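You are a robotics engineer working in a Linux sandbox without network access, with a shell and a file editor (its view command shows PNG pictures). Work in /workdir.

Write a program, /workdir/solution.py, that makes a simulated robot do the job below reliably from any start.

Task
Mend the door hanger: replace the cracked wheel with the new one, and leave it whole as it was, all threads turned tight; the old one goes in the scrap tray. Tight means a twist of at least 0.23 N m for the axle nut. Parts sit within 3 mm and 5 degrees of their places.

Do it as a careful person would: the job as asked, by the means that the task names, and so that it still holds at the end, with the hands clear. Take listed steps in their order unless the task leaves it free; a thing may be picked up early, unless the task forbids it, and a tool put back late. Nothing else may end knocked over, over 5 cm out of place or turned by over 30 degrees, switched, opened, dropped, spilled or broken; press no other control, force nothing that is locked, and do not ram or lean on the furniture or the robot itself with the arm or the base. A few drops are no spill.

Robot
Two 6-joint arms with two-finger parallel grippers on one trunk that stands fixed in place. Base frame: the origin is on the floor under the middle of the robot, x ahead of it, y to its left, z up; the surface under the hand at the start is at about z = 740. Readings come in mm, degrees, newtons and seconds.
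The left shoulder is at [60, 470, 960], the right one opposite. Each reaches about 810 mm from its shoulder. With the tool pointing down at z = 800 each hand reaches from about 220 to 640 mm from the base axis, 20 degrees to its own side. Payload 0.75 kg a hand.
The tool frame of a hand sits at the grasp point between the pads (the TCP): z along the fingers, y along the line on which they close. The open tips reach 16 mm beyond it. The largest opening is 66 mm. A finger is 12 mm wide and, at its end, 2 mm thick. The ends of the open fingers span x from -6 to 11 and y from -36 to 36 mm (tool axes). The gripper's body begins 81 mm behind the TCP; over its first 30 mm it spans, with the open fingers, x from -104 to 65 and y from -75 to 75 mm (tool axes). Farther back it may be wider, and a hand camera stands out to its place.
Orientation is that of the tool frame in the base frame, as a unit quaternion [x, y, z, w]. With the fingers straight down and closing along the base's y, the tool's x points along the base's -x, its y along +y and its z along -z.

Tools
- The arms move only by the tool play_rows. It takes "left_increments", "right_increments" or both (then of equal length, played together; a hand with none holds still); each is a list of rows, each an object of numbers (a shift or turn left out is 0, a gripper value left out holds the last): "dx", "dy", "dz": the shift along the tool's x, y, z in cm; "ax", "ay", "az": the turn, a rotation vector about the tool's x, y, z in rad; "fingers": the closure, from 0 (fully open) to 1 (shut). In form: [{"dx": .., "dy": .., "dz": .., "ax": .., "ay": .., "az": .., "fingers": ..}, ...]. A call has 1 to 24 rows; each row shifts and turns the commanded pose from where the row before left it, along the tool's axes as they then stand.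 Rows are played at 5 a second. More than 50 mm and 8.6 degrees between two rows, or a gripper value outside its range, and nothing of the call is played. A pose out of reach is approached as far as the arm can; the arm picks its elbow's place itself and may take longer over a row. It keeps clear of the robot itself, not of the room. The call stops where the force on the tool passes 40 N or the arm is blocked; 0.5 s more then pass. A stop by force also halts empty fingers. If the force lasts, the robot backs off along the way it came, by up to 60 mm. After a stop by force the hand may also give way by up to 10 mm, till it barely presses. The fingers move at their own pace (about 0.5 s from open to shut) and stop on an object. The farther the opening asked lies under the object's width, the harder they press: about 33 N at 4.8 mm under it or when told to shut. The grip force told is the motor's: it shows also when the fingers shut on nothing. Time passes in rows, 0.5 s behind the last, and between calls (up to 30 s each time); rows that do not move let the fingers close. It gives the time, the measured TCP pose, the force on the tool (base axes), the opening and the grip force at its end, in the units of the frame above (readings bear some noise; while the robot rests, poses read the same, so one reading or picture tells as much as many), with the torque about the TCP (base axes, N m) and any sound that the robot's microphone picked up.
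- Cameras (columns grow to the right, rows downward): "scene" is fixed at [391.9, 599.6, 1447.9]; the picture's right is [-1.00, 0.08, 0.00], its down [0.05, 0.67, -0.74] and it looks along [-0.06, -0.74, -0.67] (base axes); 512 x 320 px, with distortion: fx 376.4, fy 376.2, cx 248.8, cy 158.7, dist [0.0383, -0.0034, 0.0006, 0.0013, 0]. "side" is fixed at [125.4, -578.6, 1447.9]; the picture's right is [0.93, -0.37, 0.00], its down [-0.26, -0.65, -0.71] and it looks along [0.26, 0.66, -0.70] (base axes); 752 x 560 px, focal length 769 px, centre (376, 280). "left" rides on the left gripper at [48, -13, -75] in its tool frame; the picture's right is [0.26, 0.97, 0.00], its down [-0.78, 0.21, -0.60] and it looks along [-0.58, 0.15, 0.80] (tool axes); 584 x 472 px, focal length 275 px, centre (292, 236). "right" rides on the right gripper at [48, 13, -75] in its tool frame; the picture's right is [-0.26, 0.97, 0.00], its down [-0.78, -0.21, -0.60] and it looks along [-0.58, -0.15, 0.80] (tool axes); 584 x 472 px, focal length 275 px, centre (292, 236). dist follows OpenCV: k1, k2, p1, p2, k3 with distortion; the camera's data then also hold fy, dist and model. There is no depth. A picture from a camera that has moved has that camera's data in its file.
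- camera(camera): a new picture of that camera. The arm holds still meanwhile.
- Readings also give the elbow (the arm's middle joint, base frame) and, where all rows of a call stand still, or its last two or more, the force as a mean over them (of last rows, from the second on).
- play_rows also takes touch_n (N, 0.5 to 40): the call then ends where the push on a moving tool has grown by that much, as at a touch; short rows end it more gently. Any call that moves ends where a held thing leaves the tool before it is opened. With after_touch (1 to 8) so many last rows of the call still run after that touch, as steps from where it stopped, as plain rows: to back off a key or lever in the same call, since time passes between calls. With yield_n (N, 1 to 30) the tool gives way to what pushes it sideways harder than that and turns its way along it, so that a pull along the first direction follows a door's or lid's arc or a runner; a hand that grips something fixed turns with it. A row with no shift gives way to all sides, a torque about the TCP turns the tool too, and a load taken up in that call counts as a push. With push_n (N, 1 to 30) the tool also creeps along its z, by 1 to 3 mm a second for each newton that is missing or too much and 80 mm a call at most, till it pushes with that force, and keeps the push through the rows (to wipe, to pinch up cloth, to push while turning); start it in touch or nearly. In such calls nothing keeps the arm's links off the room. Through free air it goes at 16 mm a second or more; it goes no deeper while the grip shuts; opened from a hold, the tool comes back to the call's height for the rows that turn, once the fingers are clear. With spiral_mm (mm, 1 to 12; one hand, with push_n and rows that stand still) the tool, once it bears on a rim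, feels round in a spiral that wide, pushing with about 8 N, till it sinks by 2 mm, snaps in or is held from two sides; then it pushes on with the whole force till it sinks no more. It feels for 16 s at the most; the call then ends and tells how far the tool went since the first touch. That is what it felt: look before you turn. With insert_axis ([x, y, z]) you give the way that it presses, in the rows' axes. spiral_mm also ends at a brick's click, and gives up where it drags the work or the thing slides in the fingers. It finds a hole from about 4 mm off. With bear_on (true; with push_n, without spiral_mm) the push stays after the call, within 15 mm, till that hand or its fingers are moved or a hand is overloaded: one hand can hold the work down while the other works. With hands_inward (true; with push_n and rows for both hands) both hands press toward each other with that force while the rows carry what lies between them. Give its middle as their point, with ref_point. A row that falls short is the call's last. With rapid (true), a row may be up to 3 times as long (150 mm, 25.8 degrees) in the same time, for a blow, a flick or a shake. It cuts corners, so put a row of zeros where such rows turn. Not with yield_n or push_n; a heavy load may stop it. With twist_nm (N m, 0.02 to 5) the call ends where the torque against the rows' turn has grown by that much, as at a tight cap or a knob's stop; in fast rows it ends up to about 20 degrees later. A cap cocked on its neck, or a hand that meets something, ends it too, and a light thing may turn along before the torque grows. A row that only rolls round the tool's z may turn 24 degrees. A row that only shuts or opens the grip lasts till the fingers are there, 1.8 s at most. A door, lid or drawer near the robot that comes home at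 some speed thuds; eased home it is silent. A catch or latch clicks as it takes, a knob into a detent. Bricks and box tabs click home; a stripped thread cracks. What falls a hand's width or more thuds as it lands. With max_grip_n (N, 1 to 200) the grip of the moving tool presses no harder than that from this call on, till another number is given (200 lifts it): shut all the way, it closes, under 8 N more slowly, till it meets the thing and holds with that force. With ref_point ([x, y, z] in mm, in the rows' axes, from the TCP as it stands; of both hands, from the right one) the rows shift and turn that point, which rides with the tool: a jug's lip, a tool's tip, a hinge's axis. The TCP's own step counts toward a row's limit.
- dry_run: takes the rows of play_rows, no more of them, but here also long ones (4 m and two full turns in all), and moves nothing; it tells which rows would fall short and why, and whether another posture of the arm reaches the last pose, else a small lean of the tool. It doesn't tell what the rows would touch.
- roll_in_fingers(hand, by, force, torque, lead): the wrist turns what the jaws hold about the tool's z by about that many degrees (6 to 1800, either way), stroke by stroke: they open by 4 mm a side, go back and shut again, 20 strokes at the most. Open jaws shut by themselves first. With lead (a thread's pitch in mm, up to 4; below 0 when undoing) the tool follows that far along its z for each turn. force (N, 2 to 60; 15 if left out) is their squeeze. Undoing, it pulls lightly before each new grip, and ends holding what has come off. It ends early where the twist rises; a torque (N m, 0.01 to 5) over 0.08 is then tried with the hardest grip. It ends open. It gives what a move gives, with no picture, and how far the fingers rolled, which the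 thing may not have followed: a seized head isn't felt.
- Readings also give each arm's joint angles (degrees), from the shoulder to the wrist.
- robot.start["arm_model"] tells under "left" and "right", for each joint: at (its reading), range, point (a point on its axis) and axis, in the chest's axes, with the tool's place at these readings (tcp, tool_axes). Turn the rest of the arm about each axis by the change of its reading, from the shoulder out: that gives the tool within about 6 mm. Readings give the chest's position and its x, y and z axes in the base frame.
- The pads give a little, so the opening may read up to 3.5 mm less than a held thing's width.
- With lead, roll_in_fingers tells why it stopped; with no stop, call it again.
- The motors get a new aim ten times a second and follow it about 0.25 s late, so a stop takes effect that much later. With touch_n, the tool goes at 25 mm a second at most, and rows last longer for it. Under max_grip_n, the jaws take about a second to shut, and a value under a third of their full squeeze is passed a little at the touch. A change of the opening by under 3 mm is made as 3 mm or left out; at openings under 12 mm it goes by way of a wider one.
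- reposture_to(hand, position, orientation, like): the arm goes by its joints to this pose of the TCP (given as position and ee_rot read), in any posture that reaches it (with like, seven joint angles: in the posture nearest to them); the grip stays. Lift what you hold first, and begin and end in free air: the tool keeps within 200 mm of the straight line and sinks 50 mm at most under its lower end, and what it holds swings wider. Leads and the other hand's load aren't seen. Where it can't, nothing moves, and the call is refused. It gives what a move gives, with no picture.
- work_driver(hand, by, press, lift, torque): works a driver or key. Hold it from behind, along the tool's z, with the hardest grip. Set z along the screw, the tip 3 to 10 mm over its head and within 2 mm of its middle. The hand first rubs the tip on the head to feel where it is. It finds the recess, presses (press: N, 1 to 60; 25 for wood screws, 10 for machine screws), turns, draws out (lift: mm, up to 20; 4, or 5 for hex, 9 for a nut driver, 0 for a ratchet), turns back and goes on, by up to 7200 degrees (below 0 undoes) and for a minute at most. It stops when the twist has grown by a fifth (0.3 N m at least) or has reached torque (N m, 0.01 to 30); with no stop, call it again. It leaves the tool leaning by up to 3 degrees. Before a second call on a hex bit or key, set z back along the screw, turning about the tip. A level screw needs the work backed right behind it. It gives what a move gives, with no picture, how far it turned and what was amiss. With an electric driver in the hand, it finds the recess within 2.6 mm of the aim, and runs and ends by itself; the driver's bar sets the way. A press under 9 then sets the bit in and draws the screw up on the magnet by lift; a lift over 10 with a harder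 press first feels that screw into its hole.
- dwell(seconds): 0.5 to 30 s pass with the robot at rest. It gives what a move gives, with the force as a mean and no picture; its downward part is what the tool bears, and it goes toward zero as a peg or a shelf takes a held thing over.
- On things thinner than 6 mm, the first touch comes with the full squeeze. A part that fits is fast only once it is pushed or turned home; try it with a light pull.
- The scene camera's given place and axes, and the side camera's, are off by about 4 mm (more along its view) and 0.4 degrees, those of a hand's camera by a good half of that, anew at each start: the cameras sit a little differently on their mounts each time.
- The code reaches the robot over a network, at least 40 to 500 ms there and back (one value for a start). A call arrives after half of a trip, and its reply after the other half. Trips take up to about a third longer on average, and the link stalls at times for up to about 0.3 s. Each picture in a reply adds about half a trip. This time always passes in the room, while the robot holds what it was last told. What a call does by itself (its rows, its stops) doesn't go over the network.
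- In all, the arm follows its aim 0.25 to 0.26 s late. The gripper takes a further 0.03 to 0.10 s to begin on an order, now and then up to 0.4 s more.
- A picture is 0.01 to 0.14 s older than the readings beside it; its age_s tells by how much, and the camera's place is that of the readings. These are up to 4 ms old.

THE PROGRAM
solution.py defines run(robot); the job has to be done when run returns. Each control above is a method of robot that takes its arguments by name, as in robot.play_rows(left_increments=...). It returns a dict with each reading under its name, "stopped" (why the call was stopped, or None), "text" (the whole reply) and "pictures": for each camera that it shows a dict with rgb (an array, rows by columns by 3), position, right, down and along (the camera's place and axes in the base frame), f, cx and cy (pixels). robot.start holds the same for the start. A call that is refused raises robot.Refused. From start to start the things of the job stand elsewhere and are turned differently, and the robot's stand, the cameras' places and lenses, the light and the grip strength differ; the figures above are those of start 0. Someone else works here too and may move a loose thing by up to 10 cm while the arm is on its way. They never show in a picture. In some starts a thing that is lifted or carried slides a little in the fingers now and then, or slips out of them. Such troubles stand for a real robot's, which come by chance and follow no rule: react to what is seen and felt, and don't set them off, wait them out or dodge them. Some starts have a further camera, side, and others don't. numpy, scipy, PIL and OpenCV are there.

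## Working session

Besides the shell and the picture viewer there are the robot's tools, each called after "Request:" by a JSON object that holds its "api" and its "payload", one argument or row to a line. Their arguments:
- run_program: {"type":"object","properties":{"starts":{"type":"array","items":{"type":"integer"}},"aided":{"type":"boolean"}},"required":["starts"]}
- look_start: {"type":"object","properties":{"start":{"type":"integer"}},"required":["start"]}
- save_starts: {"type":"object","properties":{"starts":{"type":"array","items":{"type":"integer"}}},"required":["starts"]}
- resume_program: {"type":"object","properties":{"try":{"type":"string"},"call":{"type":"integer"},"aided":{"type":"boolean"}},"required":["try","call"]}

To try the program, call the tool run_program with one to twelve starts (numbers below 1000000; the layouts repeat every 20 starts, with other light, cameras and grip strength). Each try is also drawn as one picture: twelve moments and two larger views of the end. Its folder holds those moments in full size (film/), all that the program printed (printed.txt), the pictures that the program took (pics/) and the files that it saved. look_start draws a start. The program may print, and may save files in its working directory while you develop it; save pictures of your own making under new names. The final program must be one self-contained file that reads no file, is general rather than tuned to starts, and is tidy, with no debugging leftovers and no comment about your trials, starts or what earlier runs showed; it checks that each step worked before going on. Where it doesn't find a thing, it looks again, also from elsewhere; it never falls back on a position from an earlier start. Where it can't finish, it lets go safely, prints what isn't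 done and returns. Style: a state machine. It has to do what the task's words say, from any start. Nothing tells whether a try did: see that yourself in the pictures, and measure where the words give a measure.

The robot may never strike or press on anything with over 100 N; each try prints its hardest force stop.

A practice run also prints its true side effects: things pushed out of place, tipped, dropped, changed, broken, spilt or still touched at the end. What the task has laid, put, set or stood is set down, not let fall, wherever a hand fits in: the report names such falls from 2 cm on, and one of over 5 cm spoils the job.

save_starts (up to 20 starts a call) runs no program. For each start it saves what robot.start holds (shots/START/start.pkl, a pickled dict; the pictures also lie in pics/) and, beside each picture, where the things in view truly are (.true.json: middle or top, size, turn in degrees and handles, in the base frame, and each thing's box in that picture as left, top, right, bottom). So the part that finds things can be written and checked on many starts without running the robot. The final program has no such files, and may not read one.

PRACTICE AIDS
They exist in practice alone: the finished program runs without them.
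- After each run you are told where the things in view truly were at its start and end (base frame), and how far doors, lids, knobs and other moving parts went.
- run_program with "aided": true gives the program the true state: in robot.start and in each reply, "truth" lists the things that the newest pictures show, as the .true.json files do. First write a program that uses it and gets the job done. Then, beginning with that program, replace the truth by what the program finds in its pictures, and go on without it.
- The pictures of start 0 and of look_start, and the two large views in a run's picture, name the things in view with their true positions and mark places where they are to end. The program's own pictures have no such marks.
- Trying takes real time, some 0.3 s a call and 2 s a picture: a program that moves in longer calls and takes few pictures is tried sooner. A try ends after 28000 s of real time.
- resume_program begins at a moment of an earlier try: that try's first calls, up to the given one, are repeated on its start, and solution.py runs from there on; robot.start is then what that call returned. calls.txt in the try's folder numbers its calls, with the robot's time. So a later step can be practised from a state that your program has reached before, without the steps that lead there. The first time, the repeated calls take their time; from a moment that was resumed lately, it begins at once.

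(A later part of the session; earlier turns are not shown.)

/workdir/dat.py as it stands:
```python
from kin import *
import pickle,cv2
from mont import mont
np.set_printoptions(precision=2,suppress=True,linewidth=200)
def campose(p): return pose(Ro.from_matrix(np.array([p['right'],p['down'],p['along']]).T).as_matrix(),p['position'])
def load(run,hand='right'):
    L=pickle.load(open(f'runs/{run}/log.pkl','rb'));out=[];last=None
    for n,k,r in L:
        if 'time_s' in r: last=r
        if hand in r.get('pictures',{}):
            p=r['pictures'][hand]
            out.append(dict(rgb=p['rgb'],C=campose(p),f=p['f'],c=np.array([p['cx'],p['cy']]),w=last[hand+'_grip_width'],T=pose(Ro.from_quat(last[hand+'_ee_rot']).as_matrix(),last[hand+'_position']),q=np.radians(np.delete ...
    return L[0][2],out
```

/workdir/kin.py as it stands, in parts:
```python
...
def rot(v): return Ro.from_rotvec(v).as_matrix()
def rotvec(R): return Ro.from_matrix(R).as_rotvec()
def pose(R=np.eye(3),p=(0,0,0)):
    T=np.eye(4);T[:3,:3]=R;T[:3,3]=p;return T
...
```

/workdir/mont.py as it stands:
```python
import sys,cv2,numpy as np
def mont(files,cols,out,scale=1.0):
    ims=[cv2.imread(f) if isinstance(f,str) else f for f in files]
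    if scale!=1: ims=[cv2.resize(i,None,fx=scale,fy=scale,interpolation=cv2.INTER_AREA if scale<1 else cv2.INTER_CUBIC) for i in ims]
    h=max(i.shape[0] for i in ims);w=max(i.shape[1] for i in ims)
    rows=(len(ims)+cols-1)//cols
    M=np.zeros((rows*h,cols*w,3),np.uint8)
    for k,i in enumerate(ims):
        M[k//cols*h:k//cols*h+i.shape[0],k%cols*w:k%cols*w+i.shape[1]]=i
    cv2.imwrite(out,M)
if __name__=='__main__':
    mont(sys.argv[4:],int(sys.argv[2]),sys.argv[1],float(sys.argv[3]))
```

```bash
cd /workdir; cat > fing.py <<'E'
from dat import *
from scipy.ndimage import map_coordinates,gaussian_filter
from scipy.optimize import least_squares
def proj(X,P):
    c=(P-X[:3,3])@X[:3,:3];return c[:,:2]/c[:,2:]*274.7+[291.5,235.5]
Xn={'right':pose(rot(np.radians([-25.69,-33.33,100.83])),[48.2,12.8,-75.1])}
Mi=np.diag([1,-1,1.]);Xn['left']=pose(Mi@Xn['right'][:3,:3]@np.diag([-1,1,1.]),Mi@Xn['right'][:3,3])
if __name__=='__main__':
  for h in Xn:
    A=[]
    for s in range(20):
        r=pickle.load(open(f'shots/{s}/start.pkl','rb'))
        X=np.linalg.inv(pose(Ro.from_quat(r[h+'_ee_rot']).as_matrix(),r[h+'_position']))@campose(r['pictures'][h]);A.append(np.r_[X[:3,3],np.degrees(rotvec(X[:3,:3]))])
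    print(np.mean(A,0),np.std(A,0),np.degrees(rotvec(Xn[h][:3,:3])))
  for run in ('008_start0','008_start3','008_start6'):
    st,V=load(run)
    for v in V[1:5]:
        g=v['rgb'].max(2);m=(g<0.5*np.median(g[50:150,250:330])).astype(np.uint8)
        cs,_=cv2.findContours(m,cv2.RETR_EXTERNAL,cv2.CHAIN_APPROX_NONE)
        if run=='008_start0':
          for c in sorted(cs,key=cv2.contourArea)[-2:]:
            print(v['w'],cv2.approxPolyDP(c,1.2,True)[:,0].tolist())
  for w in (66,46,26):
    print(w,proj(Xn['right'],np.array([[6,-w/2,16],[-6,-w/2,16],[6,w/2,16],[-6,w/2,16]])).round(1).tolist())
  st,V=load('008_start0')
  mont([np.clip(255*(v['rgb'][:,:,::-1]/255)**.5,0,255).astype(np.uint8) for v in V[1:5]],2,'v/a.png',1.4)
E
python3 fing.py
```

```text
[ 47.78  12.35 -75.02 -25.66 -33.4  100.8 ] [0.82 0.55 0.16 0.06 0.09 0.05] [-25.69 -33.33 100.83]
[ 47.58 -12.79 -74.23 -31.18 -23.97  72.44] [0.3  0.45 0.21 0.05 0.07 0.05] [-31.12 -23.98  72.41]
66.0 [[381, 159], [382, 184], [390, 198], [387, 202], [390, 203], [387, 207], [392, 204], [415, 246], [419, 265], [424, 265], [434, 282], [433, 284], [385, 289], [434, 284], [462, 335], [461, 337], [446, 338], [450, 345], [449, 351], [468, 349], [502, 411], [503, 418], [510, 421], [517, 429], [526, 434], [536, 434], [555, 465], [553, 467], [555, 466], [558, 471], [583, 471], [583, 305], [569, 330], [549, 305], [524, 282], [528, 279], [560, 271], [561, 268], [558, 271], [557, 270], [555, 272], [524, 281], [509, 268], [526, 266], [573, 266], [581, 270], [583, 273], [583, 175], [575, 178], [495, 168], [492, 169], [490, 167], [491, 164], [495, 164], [506, 159], [482, 168], [450, 165], [449, 152], [447, 149], [439, 145], [425, 148], [413, 161], [389, 158]]
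66.0 [[208, 201], [40, 296], [28, 300], [0, 303], [0, 471], [148, 471], [147, 470], [150, 466], [158, 466], [165, 462], [174, 451], [175, 452], [175, 448], [177, 449], [180, 447], [193, 450], [196, 449], [197, 447], [194, 449], [192, 446], [192, 437], [195, 435], [198, 436], [199, 441], [204, 426], [185, 425], [181, 422], [199, 323], [201, 322], [220, 338], [233, 333], [235, 331], [237, 317], [227, 308], [224, 308], [224, 306], [221, 306], [217, 300], [207, 295], [208, 290], [206, 287], [218, 227], [218, 220]]
46.0 [[232, 196], [229, 196], [73, 290], [17, 297], [0, 303], [0, 471], [186, 471], [189, 463], [195, 463], [204, 456], [209, 447], [213, 432], [225, 337], [233, 334], [236, 326], [236, 318], [229, 312], [241, 215]]
46.0 [[352, 166], [356, 192], [398, 287], [385, 290], [399, 289], [422, 341], [420, 343], [413, 343], [416, 355], [419, 355], [417, 355], [417, 353], [426, 353], [428, 355], [454, 414], [453, 421], [455, 425], [460, 426], [472, 439], [478, 439], [480, 441], [494, 471], [583, 471], [583, 294], [576, 293], [569, 296], [560, 296], [555, 299], [551, 297], [550, 299], [547, 298], [543, 301], [537, 300], [536, 302], [528, 302], [527, 304], [523, 287], [524, 283], [526, 288], [527, 286], [529, 287], [528, 288], [532, 285], [533, 286], [535, 282], [540, 281], [543, 283], [544, 280], [545, 282], [548, 280], [550, 283], [551, 281], [555, 283], [583, 278], [583, 182], [574, 184], [570, 183], [582, 179], [583, 175], [531, 193], [465, 181], [469, 178], [461, 178], [459, 180], [459, 176], [464, 176], [460, 176], [460, 174], [454, 181], [441, 179], [439, 177], [446, 170], [449, 163], [449, 154], [446, 149], [440, 146], [431, 146], [421, 151], [413, 161], [411, 168], [412, 172], [410, 174], [359, 165]]
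25.9 [[257, 190], [254, 190], [118, 279], [112, 282], [57, 289], [37, 299], [21, 314], [10, 333], [0, 337], [8, 337], [5, 357], [0, 360], [0, 362], [3, 361], [5, 363], [5, 369], [11, 383], [10, 385], [9, 384], [12, 386], [3, 395], [0, 394], [0, 396], [6, 396], [0, 398], [3, 400], [0, 401], [0, 471], [227, 471], [228, 461], [234, 460], [241, 455], [246, 444], [248, 434], [260, 281], [259, 278], [261, 268], [260, 265], [262, 255], [262, 238], [264, 228], [263, 225], [265, 211]]
25.9 [[583, 178], [539, 193], [522, 192], [469, 206], [450, 200], [448, 198], [449, 197], [444, 196], [445, 194], [452, 192], [455, 189], [456, 190], [460, 185], [471, 181], [473, 178], [476, 179], [476, 177], [479, 176], [469, 178], [468, 177], [471, 176], [471, 174], [477, 174], [477, 172], [482, 172], [483, 170], [487, 170], [489, 168], [491, 170], [490, 169], [493, 166], [505, 164], [505, 162], [519, 157], [465, 177], [461, 177], [448, 190], [437, 196], [430, 196], [400, 189], [397, 186], [393, 187], [332, 172], [325, 173], [332, 204], [405, 410], [419, 441], [424, 443], [426, 446], [434, 471], [583, 471], [583, 291], [581, 289], [576, 294], [572, 292], [572, 294], [562, 294], [560, 296], [553, 295], [551, 298], [546, 296], [539, 299], [537, 297], [536, 299], [508, 304], [505, 303], [503, 305], [498, 304], [490, 307], [486, 306], [483, 308], [470, 308], [468, 310], [464, 308], [456, 311], [450, 309], [452, 310], [451, 312], [442, 311], [440, 314], [433, 313], [432, 317], [427, 300], [428, 295], [429, 297], [435, 298], [440, 296], [443, 297], [448, 294], [451, 295], [461, 292], [467, 293], [468, 291], [473, 291], [474, 293], [476, 291], [479, 293], [483, 291], [485, 292], [486, 290], [496, 291], [507, 287], [515, 288], [518, 285], [519, 287], [524, 288], [525, 286], [529, 287], [530, 285], [536,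 285], [537, 287], [540, 284], [544, 285], [545, 283], [550, 284], [552, 282], [559, 281], [564, 282], [565, 284], [568, 281], [570, 283], [569, 284], [573, 282], [571, 281], [572, 280], [577, 281], [579, 279], [580, 281], [583, 281], [583, 215], [568, 203], [572, 203], [571, 197], [567, 198], [567, 195], [565, 194], [562, 196], [558, 192], [557, 194], [554, 193], [556, 195], [555, 197], [548, 194], [550, 192], [582, 182]]
10.0 [[277, 185], [274, 185], [147, 274], [99, 280], [81, 288], [65, 303], [58, 315], [55, 316], [56, 318], [49, 342], [0, 359], [0, 361], [10, 358], [10, 361], [12, 362], [10, 365], [13, 367], [15, 365], [19, 369], [19, 376], [15, 378], [12, 387], [5, 393], [0, 392], [1, 394], [2, 393], [5, 395], [0, 397], [3, 399], [0, 400], [0, 415], [9, 406], [12, 405], [13, 408], [37, 401], [28, 403], [20, 399], [24, 396], [25, 397], [25, 395], [32, 395], [31, 393], [38, 391], [38, 387], [41, 385], [45, 385], [46, 387], [55, 390], [46, 404], [49, 403], [49, 400], [52, 398], [53, 400], [39, 423], [36, 426], [31, 427], [36, 427], [7, 471], [262, 471], [263, 458], [268, 457], [273, 452], [278, 431], [284, 205]]
10.0 [[583, 178], [537, 194], [536, 192], [535, 194], [527, 192], [516, 195], [512, 198], [511, 202], [508, 201], [509, 202], [486, 211], [473, 206], [460, 205], [425, 215], [414, 211], [411, 207], [405, 208], [402, 206], [403, 205], [407, 206], [411, 204], [418, 204], [419, 206], [417, 207], [425, 207], [426, 205], [428, 208], [431, 207], [430, 206], [432, 204], [433, 206], [433, 203], [446, 198], [447, 194], [456, 191], [464, 184], [476, 179], [480, 176], [480, 172], [489, 172], [483, 171], [488, 170], [489, 168], [492, 170], [490, 169], [492, 167], [465, 177], [463, 176], [465, 173], [454, 186], [440, 195], [430, 198], [416, 198], [408, 195], [408, 197], [392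, 203], [381, 201], [379, 199], [378, 200], [363, 194], [362, 195], [360, 193], [359, 194], [344, 188], [343, 189], [341, 187], [340, 188], [309, 177], [304, 178], [331, 276], [333, 277], [333, 283], [341, 310], [343, 311], [342, 313], [344, 320], [346, 321], [345, 324], [347, 325], [346, 327], [348, 328], [348, 334], [351, 338], [350, 341], [353, 345], [352, 348], [354, 348], [353, 351], [355, 352], [354, 354], [357, 365], [360, 369], [359, 372], [361, 378], [363, 379], [362, 382], [366, 395], [368, 396], [368, 402], [370, 402], [369, 406], [381, 444], [385, 450], [389, 471], [583, 471], [583, 375], [558, 346], [564, 345], [583, 347], [583, 340], [561, 340], [561, 338], [568, 338], [553, 339], [552, 338], [555, 337], [551, 337], [535, 319], [536, 301], [533, 283], [536, 281], [565, 274], [567, 264], [583, 252], [583, 241], [581, 238], [583, 237], [556, 245], [562, 243], [563, 246], [561, 248], [560, 247], [560, 250], [557, 251], [557, 253], [551, 253], [554, 254], [552, 256], [549, 255], [551, 260], [549, 264], [551, 264], [551, 267], [549, 268], [552, 273], [558, 272], [559, 274], [552, 277], [548, 276], [549, 277], [545, 279], [539, 279], [534, 282], [532, 281], [528, 267], [521, 254], [522, 252], [582, 235], [583, 226], [576, 228], [575, 224], [574, 225], [572, 223], [575, 218], [571, 222], [573, 224], [572, 225], [568, 224], [568, 226], [557, 226], [541, 233], [537, 231], [532, 232], [529, 235], [524, 234], [518, 239], [516, 237], [518, 235], [513, 232], [521, 223], [532, 215], [544, 209], [553, 207], [546, 206], [532, 211], [520, 218], [512, 226], [510, 225], [511, 224], [508, 226], [503, 224], [501, 220], [509, 211], [522, 202], [538, 196], [555, 195], [578, 207], [577, 206], [579, 204], [576, 201], [578, 199], [579, 200], [575, 197], [576, 194], [572, 196], [567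, 192], [562, 191], [560, 193], [557, 191], [583, 182]]
66 [[203.4, 203.5], [216.4, 228.5], [379.7, 160.6], [382.0, 190.9]]
46 [[227.9, 197.6], [239.6, 223.2], [350.6, 167.6], [354.8, 197.1]]
26 [[253.1, 191.4], [263.4, 217.8], [322.4, 174.5], [328.4, 203.1]]
```

View /workdir/v/a.png

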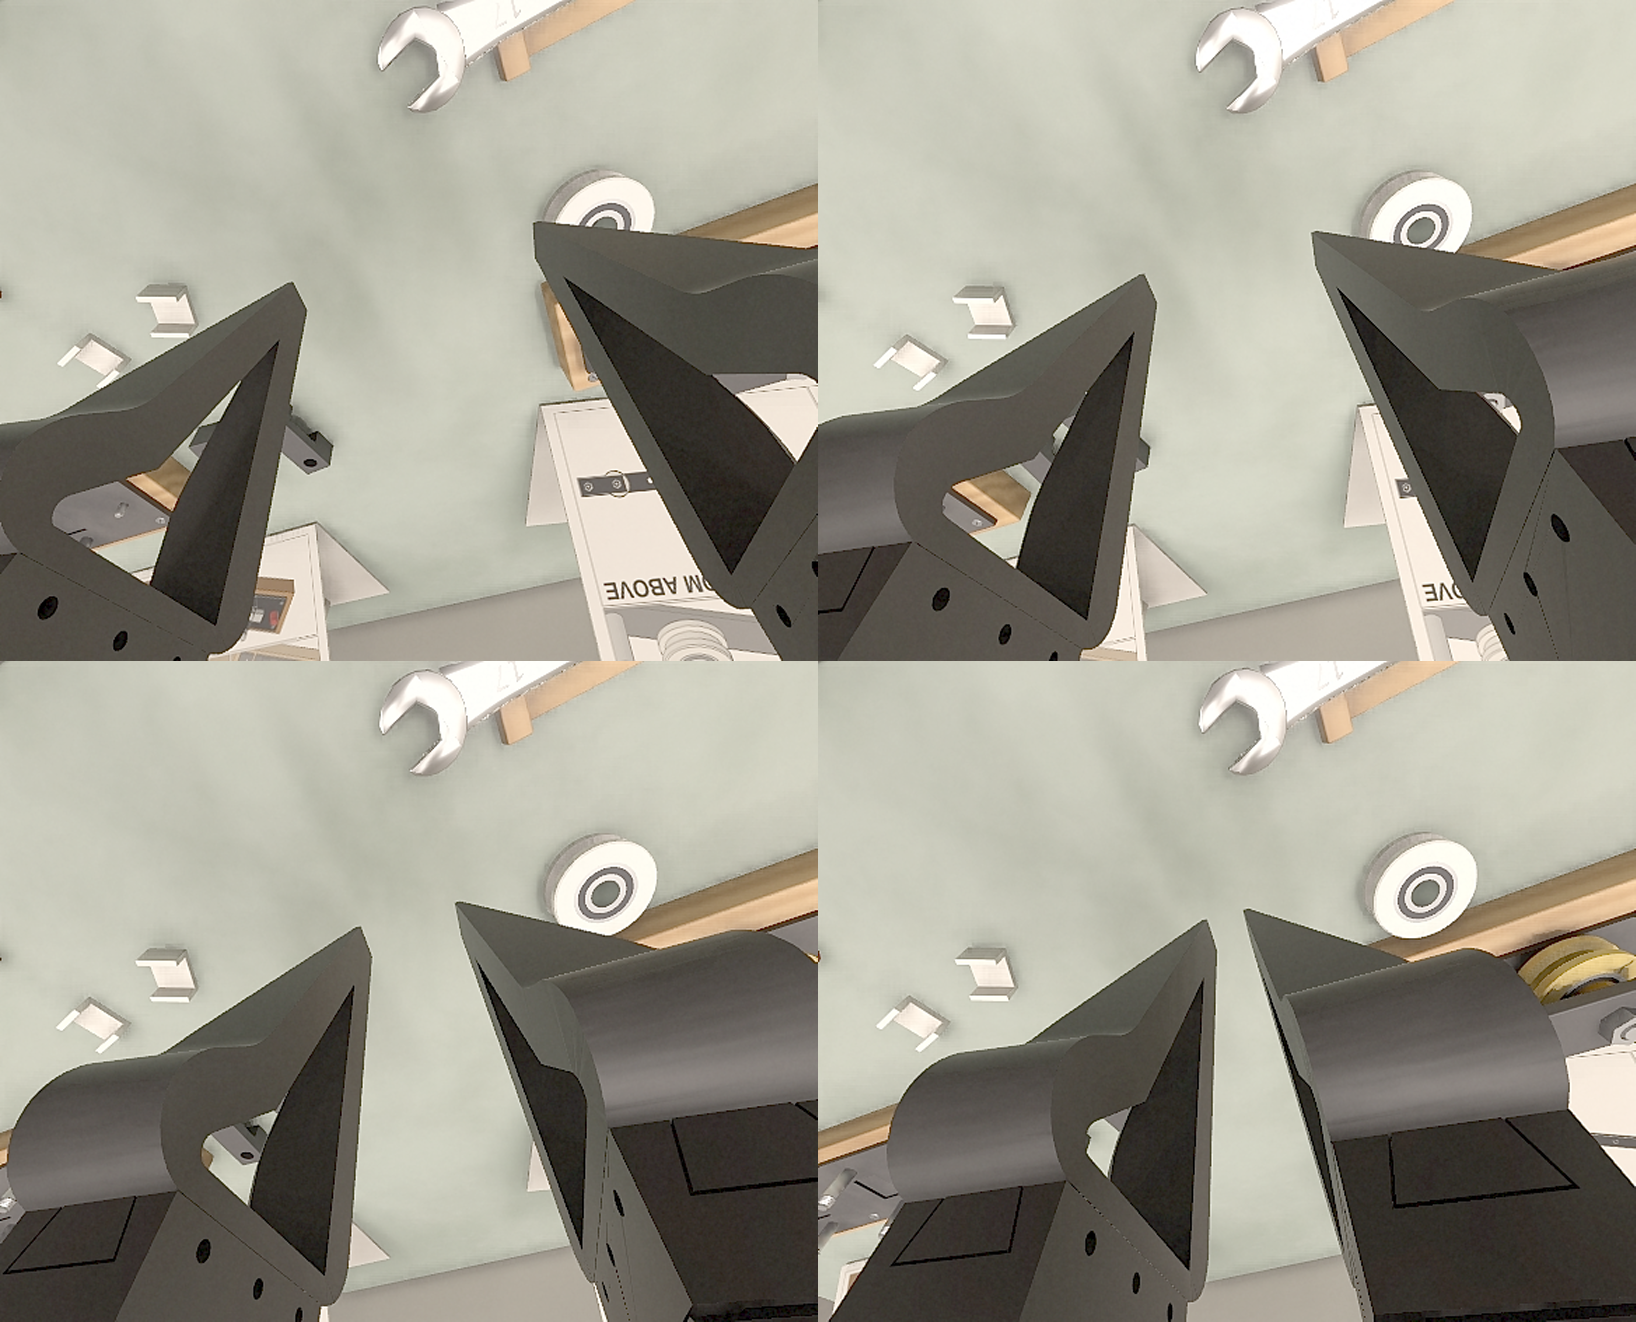

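```bash
cd /workdir; cat > fing2.py <<'E'
from fing import *
Xn={'right':pose(rot(np.radians([-25.66,-33.38,100.80])),[47.8,12.6,-74.7])}
Xn['left']=pose(Mi@Xn['right'][:3,:3]@np.diag([-1,1,1.]),Mi@Xn['right'][:3,3])
cams=[];pics=[]
for s in range(20):
    r=pickle.load(open(f'shots/{s}/start.pkl','rb'))
    for h in Xn:
        cams.append(h);pics.append((len(cams)-1,r[h+'_grip_width'],r['pictures'][h]['rgb']))
        if h=='right' and s in (0,3,6):
            for v in load(f'008_start{s}')[1][1:5]: pics.append((len(cams)-1,v['w'],v['rgb']))
pics=[(c,w,gaussian_filter(i[:,:,:2].astype(float).mean(2),0.7)) for c,w,i in pics]
M0=np.array([[5,0,16],[-4,0,16],[-12,0,-40],[5,1.2,16],[22,14,-22.]])
ED=[(0,1,6,-1),(1,2,24,-1),(3,4,20,1)]
def samples(M,w):
    P=[];Q=[];S=[]
    for sg in (1,-1):
        V=(M+[0,w/2,0])*[1,sg,1]
        for a,b,n,p in ED:
            t=np.linspace(.15 if n==6 else .05,.85,n)[:,None];P.append(V[a]+t*(V[b]-V[a]));Q.append(P[-1]+.01*(V[b]-V[a]));S+=[p*sg]*n
    return np.vstack(P),np.vstack(Q),np.array(S)
def cam(x,c): d=x[15+6*c:21+6*c];X=Xn[cams[c]];return pose(rot(np.radians(d[3:]))@X[:3,:3],X[:3,3]+d[:3])
x=np.r_[M0.ravel(),np.zeros(6*len(cams))]
from scipy.sparse import lil_matrix
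for rng in (22,14,8,4,3):
    obs=[]
    for c,w,g in pics:
        P,Q,S=samples(x[:15].reshape(5,3),w);u=proj(cam(x,c),P);t=proj(cam(x,c),Q)-u;t/=np.linalg.norm(t,axis=1)[:,None];n=np.c_[t[:,1],-t[:,0]]*S[:,None]
        o=np.arange(-rng,rng+.1,.25);uu=u[:,None]+o[None,:,None]*n[:,None]
        pr=map_coordinates(g,[uu[...,1],uu[...,0]],order=3,mode='nearest');gr=np.gradient(pr,axis=1);k=(gr/(pr+30)**(.0 if rng<5 else 1)).argmax(1)
        obs.append((u+o[k][:,None]*n,n,gr.max(1)>2.5))
    def res(x):
        M=x[:15].reshape(5,3);R=[]
        for (c,w,g),(u,n,ok) in zip(pics,obs): R.append(((proj(cam(x,c),samples(M,w)[0])-u)*n).sum(1)*ok/0.4)
        return np.r_[np.concatenate(R),(x[15:].reshape(-1,6)/[2,2,2,.3,.3,.3]).ravel(),((M-M0)/[[5,1,5],[5,1,5],[20,3,.1],[5,3,5],[20,20,.1]]).ravel(),(M[0,2]-M[1,2])/.5,(M[0]-M[3])[[0,2]]/.1,(M[0,1]-M[1,1])/.05]
    n=len(res(x));Sp=lil_matrix((n,len(x)));Sp[:,:15]=1
    for i,(c,w,g) in enumerate(pics): Sp[100*i:100*i+100,15+6*c:21+6*c]=1
    for j in range(6*len(cams)): Sp[100*len(pics)+j,15+j]=1
    r=least_squares(res,x,jac_sparsity=Sp,loss='soft_l1',f_scale=1.5,max_nfev=25,x_scale='jac');x=r.x
    print(rng,np.median(np.abs(r.fun[:100*len(pics)]))*.4,x[:15].reshape(5,3).round(2).tolist())
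D=x[15:].reshape(-1,6);print(D[[0,6,12]]);print(D[0::2].mean(0),D[0::2].std(0),'\n',D[1::2].mean(0),D[1::2].std(0))
print((r.fun[:100*len(pics)].reshape(-1,100)[[1,2,3,4]]*.4).round(1)[:,::2])
E
time python3 fing2.py
```

```text
22 0.3023047456018779 [[8.01, 0.25, 17.54], [-1.57, 0.27, 15.73], [-18.08, 5.64, -19.55], [8.12, 5.65, 17.45], [17.83, 58.28, -25.63]]
14 0.3058883761558886 [[6.69, 0.55, 19.24], [-0.32, 0.05, 18.34], [-24.58, 7.46, -40.19], [6.99, -4.03, 19.25], [16.75, 67.63, -22.2]]
8 0.26464660996829514 [[8.48, 0.84, 17.28], [-0.87, 0.09, 15.4], [-20.79, 5.62, -40.03], [8.53, -20.92, 17.28], [15.8, 47.9, -21.88]]
4 0.14904055558736082 [[15.76, 1.3, 19.4], [-0.67, -0.12, 15.48], [-20.99, 5.62, -40.0], [15.8, -76.76, 19.54], [11.19, 81.31, -21.97]]
3 0.04671260264010077 [[7.0, 0.0, 15.88], [-0.83, -0.03, 15.33], [-20.77, 5.52, -39.99], [7.01, -1.61, 15.87], [13.45, 64.27, -21.93]]
[[ 4.03 -0.15 -4.85  0.09  0.27  0.2 ]
 [ 1.58 -0.04 -2.57 -0.13 -0.17  0.21]
 [ 0.6  -2.53 -1.02  0.16 -0.05  0.47]]
[ 0.01  1.81 -0.82  0.4   0.02  0.97] [1.74 2.64 2.18 0.5  0.19 1.08] 
 [-0.04 -1.35 -1.35 -0.34 -0.05 -0.75] [2.19 2.24 2.39 0.65 0.14 1.46]
[[ 0.   2.8  0.3  0.1  0.   0.  -0.3 -0.   0.2 -0.1 -2.8 -1.6 -0.2 -0.2 -0.2 -0.  -0.  -0.  -0.   0.  -0.   0.   0.   0.   0.   0.   0.   0.3 -0.2  0.3  0.2 -0.1  0.1  0.3  0.2 -2.1  0.  -0.1  0.4
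   0.   0.  -0.   0.  -0.  -0.  -2.7  2.2 -0.2  0.5 -0. ]
 [ 0.   0.  -0.4  0.1  0.1  0.   0.   0.   0.3  0.   0.   0.   0.  -0.  -0.   0.   0.   0.  -0.   0.  -0.   2.6 -0.  -0.7  0.   0.  -0.  -0.1 -0.2 -0.2  0.   0.2 -0.1 -0.1  0.1  0.   0.2 -2.1  0.
   0.2 -2.9  0.  -0.  -0.  -0.  -0.   2.7  0.   0.  -2. ]
 [ 0.  -0.  -0.1  0.1  0.1  0.1  0.1 -0.1  0.2  0.2 -0.1 -0.   0.2  0.2  0.3  0.   0.  -0.  -0.   0.  -0.   3.1 -0.   0.  -0.   0.  -0.  -0.2 -0.4 -0.2  0.   0.  -0.3 -0.1  0.2  0.4  0.1 -0.2 -0.2
  -0.   0.   0.  -0.  -0.  -0.   0.   3.1  0.  -0.7 -0. ]
 [ 0.   0.  -0.5 -0.3 -0.  -0.2  0.   0.3  0.1 -0.1  0.2  0.2 -0.   0.   0.   5.3  0.   0.   0.   0.  -0.   3.5 -0.   2.4 -4.2  0.   0.  -0.7 -0.2 -0.5 -0.2  0.  -0.3 -0.3 -0.  -0.1 -0.3  0.2 -0.1
  -0.4  0.   0.2  0.   0.   0.  -0.   3.7  0.   0.   0. ]]
real	0m18.254s
user	0m17.565s
sys	0m0.230s
```

```bash
cd /workdir && ls && cat kin.py && cat exp_base.py && cat dat.py && cat mont.py && ls runs
```

```text
a1.py
a2.py
dat.py
e1.py
e2.py
e3.py
e4.py
e5.py
exp_base.py
fing.py
fing2.py
kin.py
mont.py
pics
reach.py
runs
shots
solution.py
src
start0
summ.py
v
import numpy as np
from scipy.spatial.transform import Rotation as Ro
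def rot(v): return Ro.from_rotvec(v).as_matrix()
def rotvec(R): return Ro.from_matrix(R).as_rotvec()
def pose(R=np.eye(3),p=(0,0,0)):
    T=np.eye(4);T[:3,:3]=R;T[:3,3]=p;return T
class Kin:
    def __init__(s,start,hand):
        m=start['arm_model'][hand]; use=[i for i,a in enumerate(m['axis']) if np.linalg.norm(a)>0.5]
        c=np.array(start['chest position'])
        s.use=use
        s.q0=np.radians(np.array(m['at'])[use]); s.pt=np.array(m['point'])[use]+c
        ax=np.array(m['axis'])[use]; s.ax=ax/np.linalg.norm(ax,axis=1)[:,None]
        s.T0=pose(Ro.from_matrix(np.array(m['tool_axes']).T).as_matrix(),np.array(m['tcp'])+c)
    def fk(s,q,jac=False):
        T=np.eye(4);A=[];P=[]
        for a,p,d in zip(s.ax,s.pt,q-s.q0):
            A.append(T[:3,:3]@a);P.append(T[:3,:3]@p+T[:3,3])
            R=rot(a*d);T=T@pose(R,p-R@p)
        T=T@s.T0
        if not jac: return T
        A=np.array(A);P=np.array(P)
        return T,np.vstack([np.cross(A,T[:3,3]-P).T,A.T])
    def ik(s,T,q):
        q=q.copy()
        for _ in range(30):
            F,J=s.fk(q,True)
            e=np.r_[T[:3,3]-F[:3,3],rotvec(T[:3,:3]@F[:3,:3].T)]
            d=np.linalg.solve(J,e); q+=d*min(1,0.3/(np.abs(d).max()+1e-9))
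            if np.abs(d).max()<1e-7: break
        return q
import pickle, time
np.set_printoptions(precision=2,suppress=True,linewidth=200)
DOWN=np.diag([-1.,1,-1])
def rz(d): return rot([0,0,np.radians(d)])
LOG=[]
class Rec:
    def __init__(s,robot): s.r=robot; s.start=robot.start; s.Refused=robot.Refused; s.last=robot.start; LOG.append(('start',{},robot.start))
    def __getattr__(s,n):
        def f(**k):
            r=getattr(s.r,n)(**k); LOG.append((n,k,r))
            if 'time_s' in r: s.last=r
            return r
        return f
class Arm:
    def __init__(s,robot,hand,start=None):
        s.robot=robot;s.hand=hand;s.K=Kin(start or robot.start,hand);s.cmd=s.T.copy();s.qc=s.q
    def get(s,k): return s.robot.last[s.hand+'_'+k]
    @property
    def T(s): return pose(Ro.from_quat(s.get('ee_rot')).as_matrix(),s.get('position'))
    @property
    def qr(s): return np.radians(np.array(s.get('joint angles'))[s.K.use])
    @property
    def q(s):
        q=s.qr;F,J=s.K.fk(q,True);T=s.T
        e=np.r_[T[:3,3]-F[:3,3],rotvec(T[:3,:3]@F[:3,:3].T)]
        w=np.r_[[1/.05]*3,[1/.0007]*3]
        return q+np.linalg.lstsq(np.vstack([J*w[:,None],np.eye(6)/.0006]),np.r_[e*w,np.zeros(6)],rcond=None)[0]
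    def play(s,Ts,fingers=None,**kw):
        rows=[]
        for T in Ts:
            D=np.linalg.inv(s.cmd)@T;v=rotvec(D[:3,:3]);d=D[:3,3]/10
            row=dict(dx=d[0],dy=d[1],dz=d[2],ax=v[0],ay=v[1],az=v[2]);row={k:float(x) for k,x in row.items()}
            if fingers is not None: row['fingers']=fingers
            rows.append(row);s.cmd=T
        for i in range(0,len(rows),24):
            r=s.robot.play_rows(**{s.hand+'_increments':rows[i:i+24]},**kw)
            if r['stopped']: print('STOP',r['stopped'])
        return r
    def line(s,T,step=30,deg=7,**kw):
        A=s.cmd;v=rotvec(T[:3,:3]@A[:3,:3].T);d=T[:3,3]-A[:3,3]
        n=int(max(1,np.ceil(np.linalg.norm(d)/step),np.ceil(np.degrees(np.linalg.norm(v))/deg)))
        return s.play([pose(rot(v*k/n)@A[:3,:3],A[:3,3]+d*k/n) for k in range(1,n+1)],**kw)
    def err(s,T):
        M=s.T;return np.r_[M[:3,3]-T[:3,3],np.degrees(rotvec(M[:3,:3]@T[:3,:3].T))]
def run(robot):
    robot=Rec(robot)
    try: main(robot)
    finally: pickle.dump(LOG,open('log.pkl','wb'))
def tau(a):
    F,J=a.K.fk(a.q,True);Jw=J[:3]+np.cross(J[3:].T,-200*F[:3,2]).T
    f=a.robot.last.get(a.hand+'_mean force',a.get('wrist_force'))
    return -np.r_[Jw[:,:3].T@np.array(f)/1000,J[3:,3:].T@a.get('wrist_torque')]
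from kin import *
import pickle,cv2
from mont import mont
np.set_printoptions(precision=2,suppress=True,linewidth=200)
def campose(p): return pose(Ro.from_matrix(np.array([p['right'],p['down'],p['along']]).T).as_matrix(),p['position'])
def load(run,hand='right'):
    L=pickle.load(open(f'runs/{run}/log.pkl','rb'));out=[];last=None
    for n,k,r in L:
        if 'time_s' in r: last=r
        if hand in r.get('pictures',{}):
            p=r['pictures'][hand]
            out.append(dict(rgb=p['rgb'],C=campose(p),f=p['f'],c=np.array([p['cx'],p['cy']]),w=last[hand+'_grip_width'],T=pose(Ro.from_quat(last[hand+'_ee_rot']).as_matrix(),last[hand+'_position']),q=np.radians(np.delete(last[hand+'_joint angles'],2)),truth=r.get('truth'),r=last))
    return L[0][2],out
import sys,cv2,numpy as np
def mont(files,cols,out,scale=1.0):
    ims=[cv2.imread(f) if isinstance(f,str) else f for f in files]
    if scale!=1: ims=[cv2.resize(i,None,fx=scale,fy=scale,interpolation=cv2.INTER_AREA if scale<1 else cv2.INTER_CUBIC) for i in ims]
    h=max(i.shape[0] for i in ims);w=max(i.shape[1] for i in ims)
    rows=(len(ims)+cols-1)//cols
    M=np.zeros((rows*h,cols*w,3),np.uint8)
    for k,i in enumerate(ims):
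        M[k//cols*h:k//cols*h+i.shape[0],k%cols*w:k%cols*w+i.shape[1]]=i
    cv2.imwrite(out,M)
if __name__=='__main__':
    mont(sys.argv[4:],int(sys.argv[2]),sys.argv[1],float(sys.argv[3]))
002_start0
003_start0
004_start1
005_start1
006_start1
007_start1
008_start0
008_start3
008_start6
```

```bash
cd /workdir && cat e5.py && cat shots/0/pics/*side.true.json | head -c 6000
```

```text
def main(robot):
    a=Arm(robot,'right');l=Arm(robot,'left')
    A=np.array([t for t in robot.start['truth'] if t['name']=='cracked wheel'][0]['centre'])
    l.line(pose(DOWN,[300,380,1050]))
    rng=np.random.default_rng(1)
    p=robot.start['pictures']['right']
    X=np.linalg.inv(a.T)@pose(np.array([p['right'],p['down'],p['along']]).T,p['position'])
    a.line(pose(DOWN,[330,-300,880]))
    for f in (0,0.3,0.6,0.85,0):
        a.play([a.cmd]*2,fingers=f);robot.camera(camera='right')
    P=[]
    while len(P)<30:
        near=len(P)>=18
        t=np.array([A[0],A[1],0])+(rng.uniform([-40,-90,872],[10,10,890]) if near else rng.uniform([-200,-250,880],[0,60,1000]))
        T=pose(rot(np.r_[rng.uniform(-.35,.35,2),0]*(0.6 if near else 1))@rz(rng.uniform(-60,100))@DOWN,t)
        if np.linalg.norm(t-200*T[:3,2]-a.K.pt[1])>597: continue
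        c=np.linalg.inv(T@X)@np.r_[A+[0,-30,0],1];u=c[:2]/c[2]*275+[292,236]
        if 200<u[0]<380 and 60<u[1]<220: P.append(T)
    for T in P:
        a.line(T);a.play([T]*2);robot.camera(camera='right')
    a.line(pose(DOWN,[330,-300,980]))
{"time_s": 0.0, "things": [{"name": "new wheel", "centre": [397.0, -204.0, 751.0], "size": [56.0, 56.0, 22.0], "yaw": 19.0, "tilt": 0, "foot_top_z": [740.0, 762.0], "box": [456, 424, 512, 481]}, {"name": "cheek plate", "centre": [470.0, -177.0, 818.0], "size": [100.0, 36.0, 8.0], "yaw": -90.0, "tilt": 0, "foot_top_z": [814.0, 822.0], "box": [502, 332, 583, 417]}, {"name": "axle nut", "centre": [470.0, -145.0, 826.0], "size": [17.0, 20.0, 8.0], "yaw": -90.0, "tilt": 0, "foot_top_z": [822.0, 830.0], "box": [518, 336, 535, 355]}, {"name": "axle nut", "centre": [470.0, -209.0, 826.0], "size": [17.0, 20.0, 8.0], "yaw": -90.0, "tilt": 0, "foot_top_z": [822.0, 830.0], "box": [549, 381, 568, 401]}, {"name": "cracked wheel", "centre": [470.0, -145.0, 794.0], "size": [56.0, 56.0, 22.0], "yaw": -90.0, "tilt": 0, "foot_top_z": [783.0, 805.0], "box": [495, 346, 532, 392]}, {"name": "scrap", "top": [355.0, 138.0, 744.0], "size": [104.0, 94.0], "yaw": -96.0}, {"name": "scrap tray", "centre": [355.0, 138.0, 754.0], "size": [110.0, 100.0, 28.0], "yaw": -96.0, "tilt": 0, "foot_top_z": [740.0, 768.0], "box": [304, 215, 381, 291]}, {"name": "star knob", "centre": [340.0, 249.0, 754.0], "size": [41.0, 39.0, 28.0], "yaw": 0.0, "tilt": 0, "foot_top_z": [740.0, 768.0]}, {"name": "thumb nut", "centre": [267.0, 242.0, 749.0], "size": [25.0, 24.0, 18.0], "yaw": 0.0, "tilt": 0, "foot_top_z": [740.0, 758.0]}, {"name": "brass liner", "centre": [420.0, 259.0, 762.0], "size": [26.0, 25.0, 20.0], "yaw": 0.0, "tilt": 0, "foot_top_z": [752.0, 772.0], "box": [340, 175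, 358, 190]}, {"name": "drill bushing", "centre": [480.0, 259.0, 763.0], "size": [32.0, 30.0, 37.0], "yaw": 0.0, "tilt": 0, "foot_top_z": [745.0, 782.0]}, {"name": "hanger strap", "centre": [470.0, -93.0, 801.0], "size": [275.0, 40.0, 61.0], "yaw": -90.0, "tilt": 0, "foot_top_z": [770.0, 831.0], "box": [430, 262, 578, 446]}, {"name": "brass liner", "centre": [420.0, 321.0, 762.0], "size": [26.0, 25.0, 20.0], "yaw": 0.0, "tilt": 0, "foot_top_z": [752.0, 772.0]}, {"name": "star knob", "centre": [340.0, 329.0, 754.0], "size": [41.0, 39.0, 28.0], "yaw": 0.0, "tilt": 0, "foot_top_z": [740.0, 768.0]}, {"name": "thick washer", "centre": [270.0, 305.0, 744.0], "size": [25.0, 24.0, 8.0], "yaw": 0.0, "tilt": 0, "foot_top_z": [740.0, 748.0]}, {"name": "stop pin", "centre": [540.0, 259.0, 772.0], "size": [16.0, 16.0, 40.0], "yaw": 0.0, "tilt": 0, "foot_top_z": [752.0, 792.0]}]}
```

```bash
cd /workdir && python3 -c "
from dat import *
s,V=load('008_start0')
mont([cv2.cvtColor(V[i]['rgb'],cv2.COLOR_RGB2BGR) for i in (6,9,12,26,29,33)],3,'v/a.png',1.0)
"; ls runs/008_start0 runs/008_start0/pics | head -30
```

```text
runs/008_start0:
calls.txt
film
film.png
log.pkl
pics
printed.txt
solution.py

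runs/008_start0/pics:
000_left.json
000_left.png
000_right.json
000_right.png
000_scene.json
000_scene.png
000_side.json
000_side.png
005_right.json
005_right.png
007_right.json
007_right.png
009_right.json
009_right.png
012_right.json
012_right.png
014_right.json
014_right.png
018_right.json
018_right.png
```

View /workdir/v/a.png

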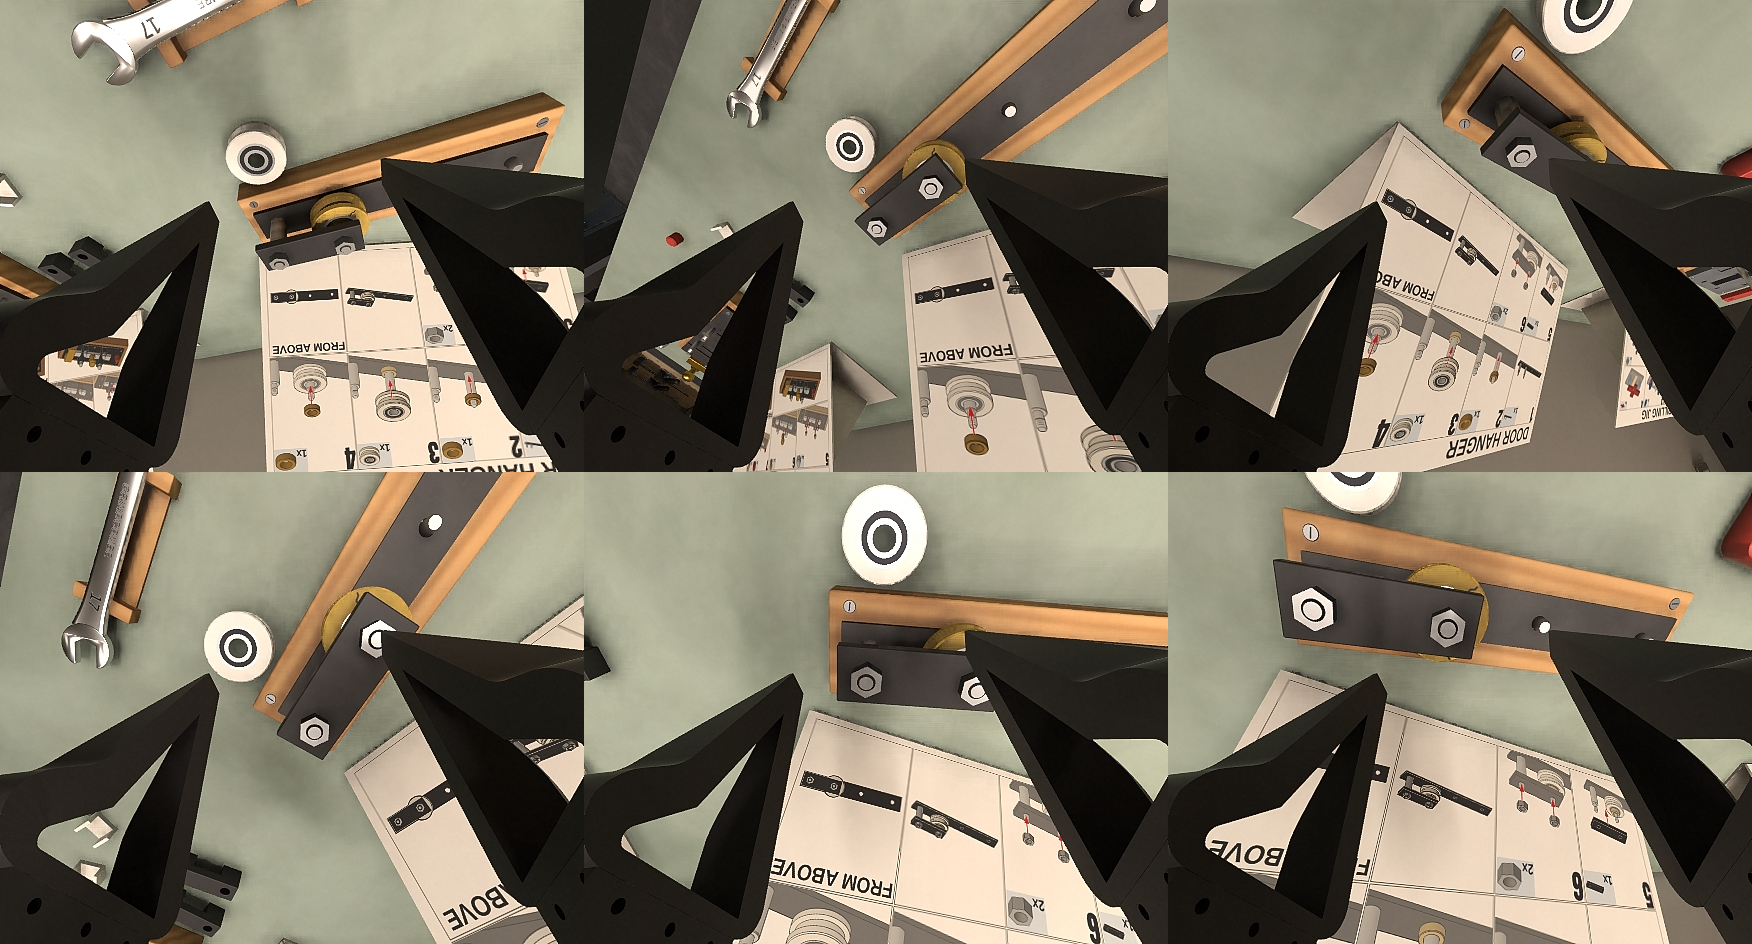

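View /workdir/start0/pics/000_side.png

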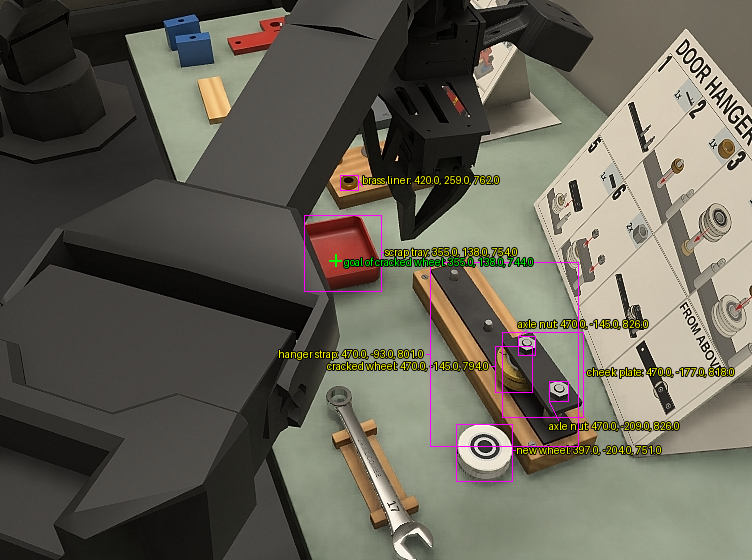

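```bash
cd /workdir && python3 -c "
from dat import *
ims=[]
for run in ('008_start0','008_start3','008_start6'):
    s,V=load(run)
    ims+=[cv2.cvtColor(V[i]['rgb'],cv2.COLOR_RGB2BGR) for i in (7,27,33)]
mont(ims,3,'v/a.png',1.0)
"
```

```text
(no output)
```

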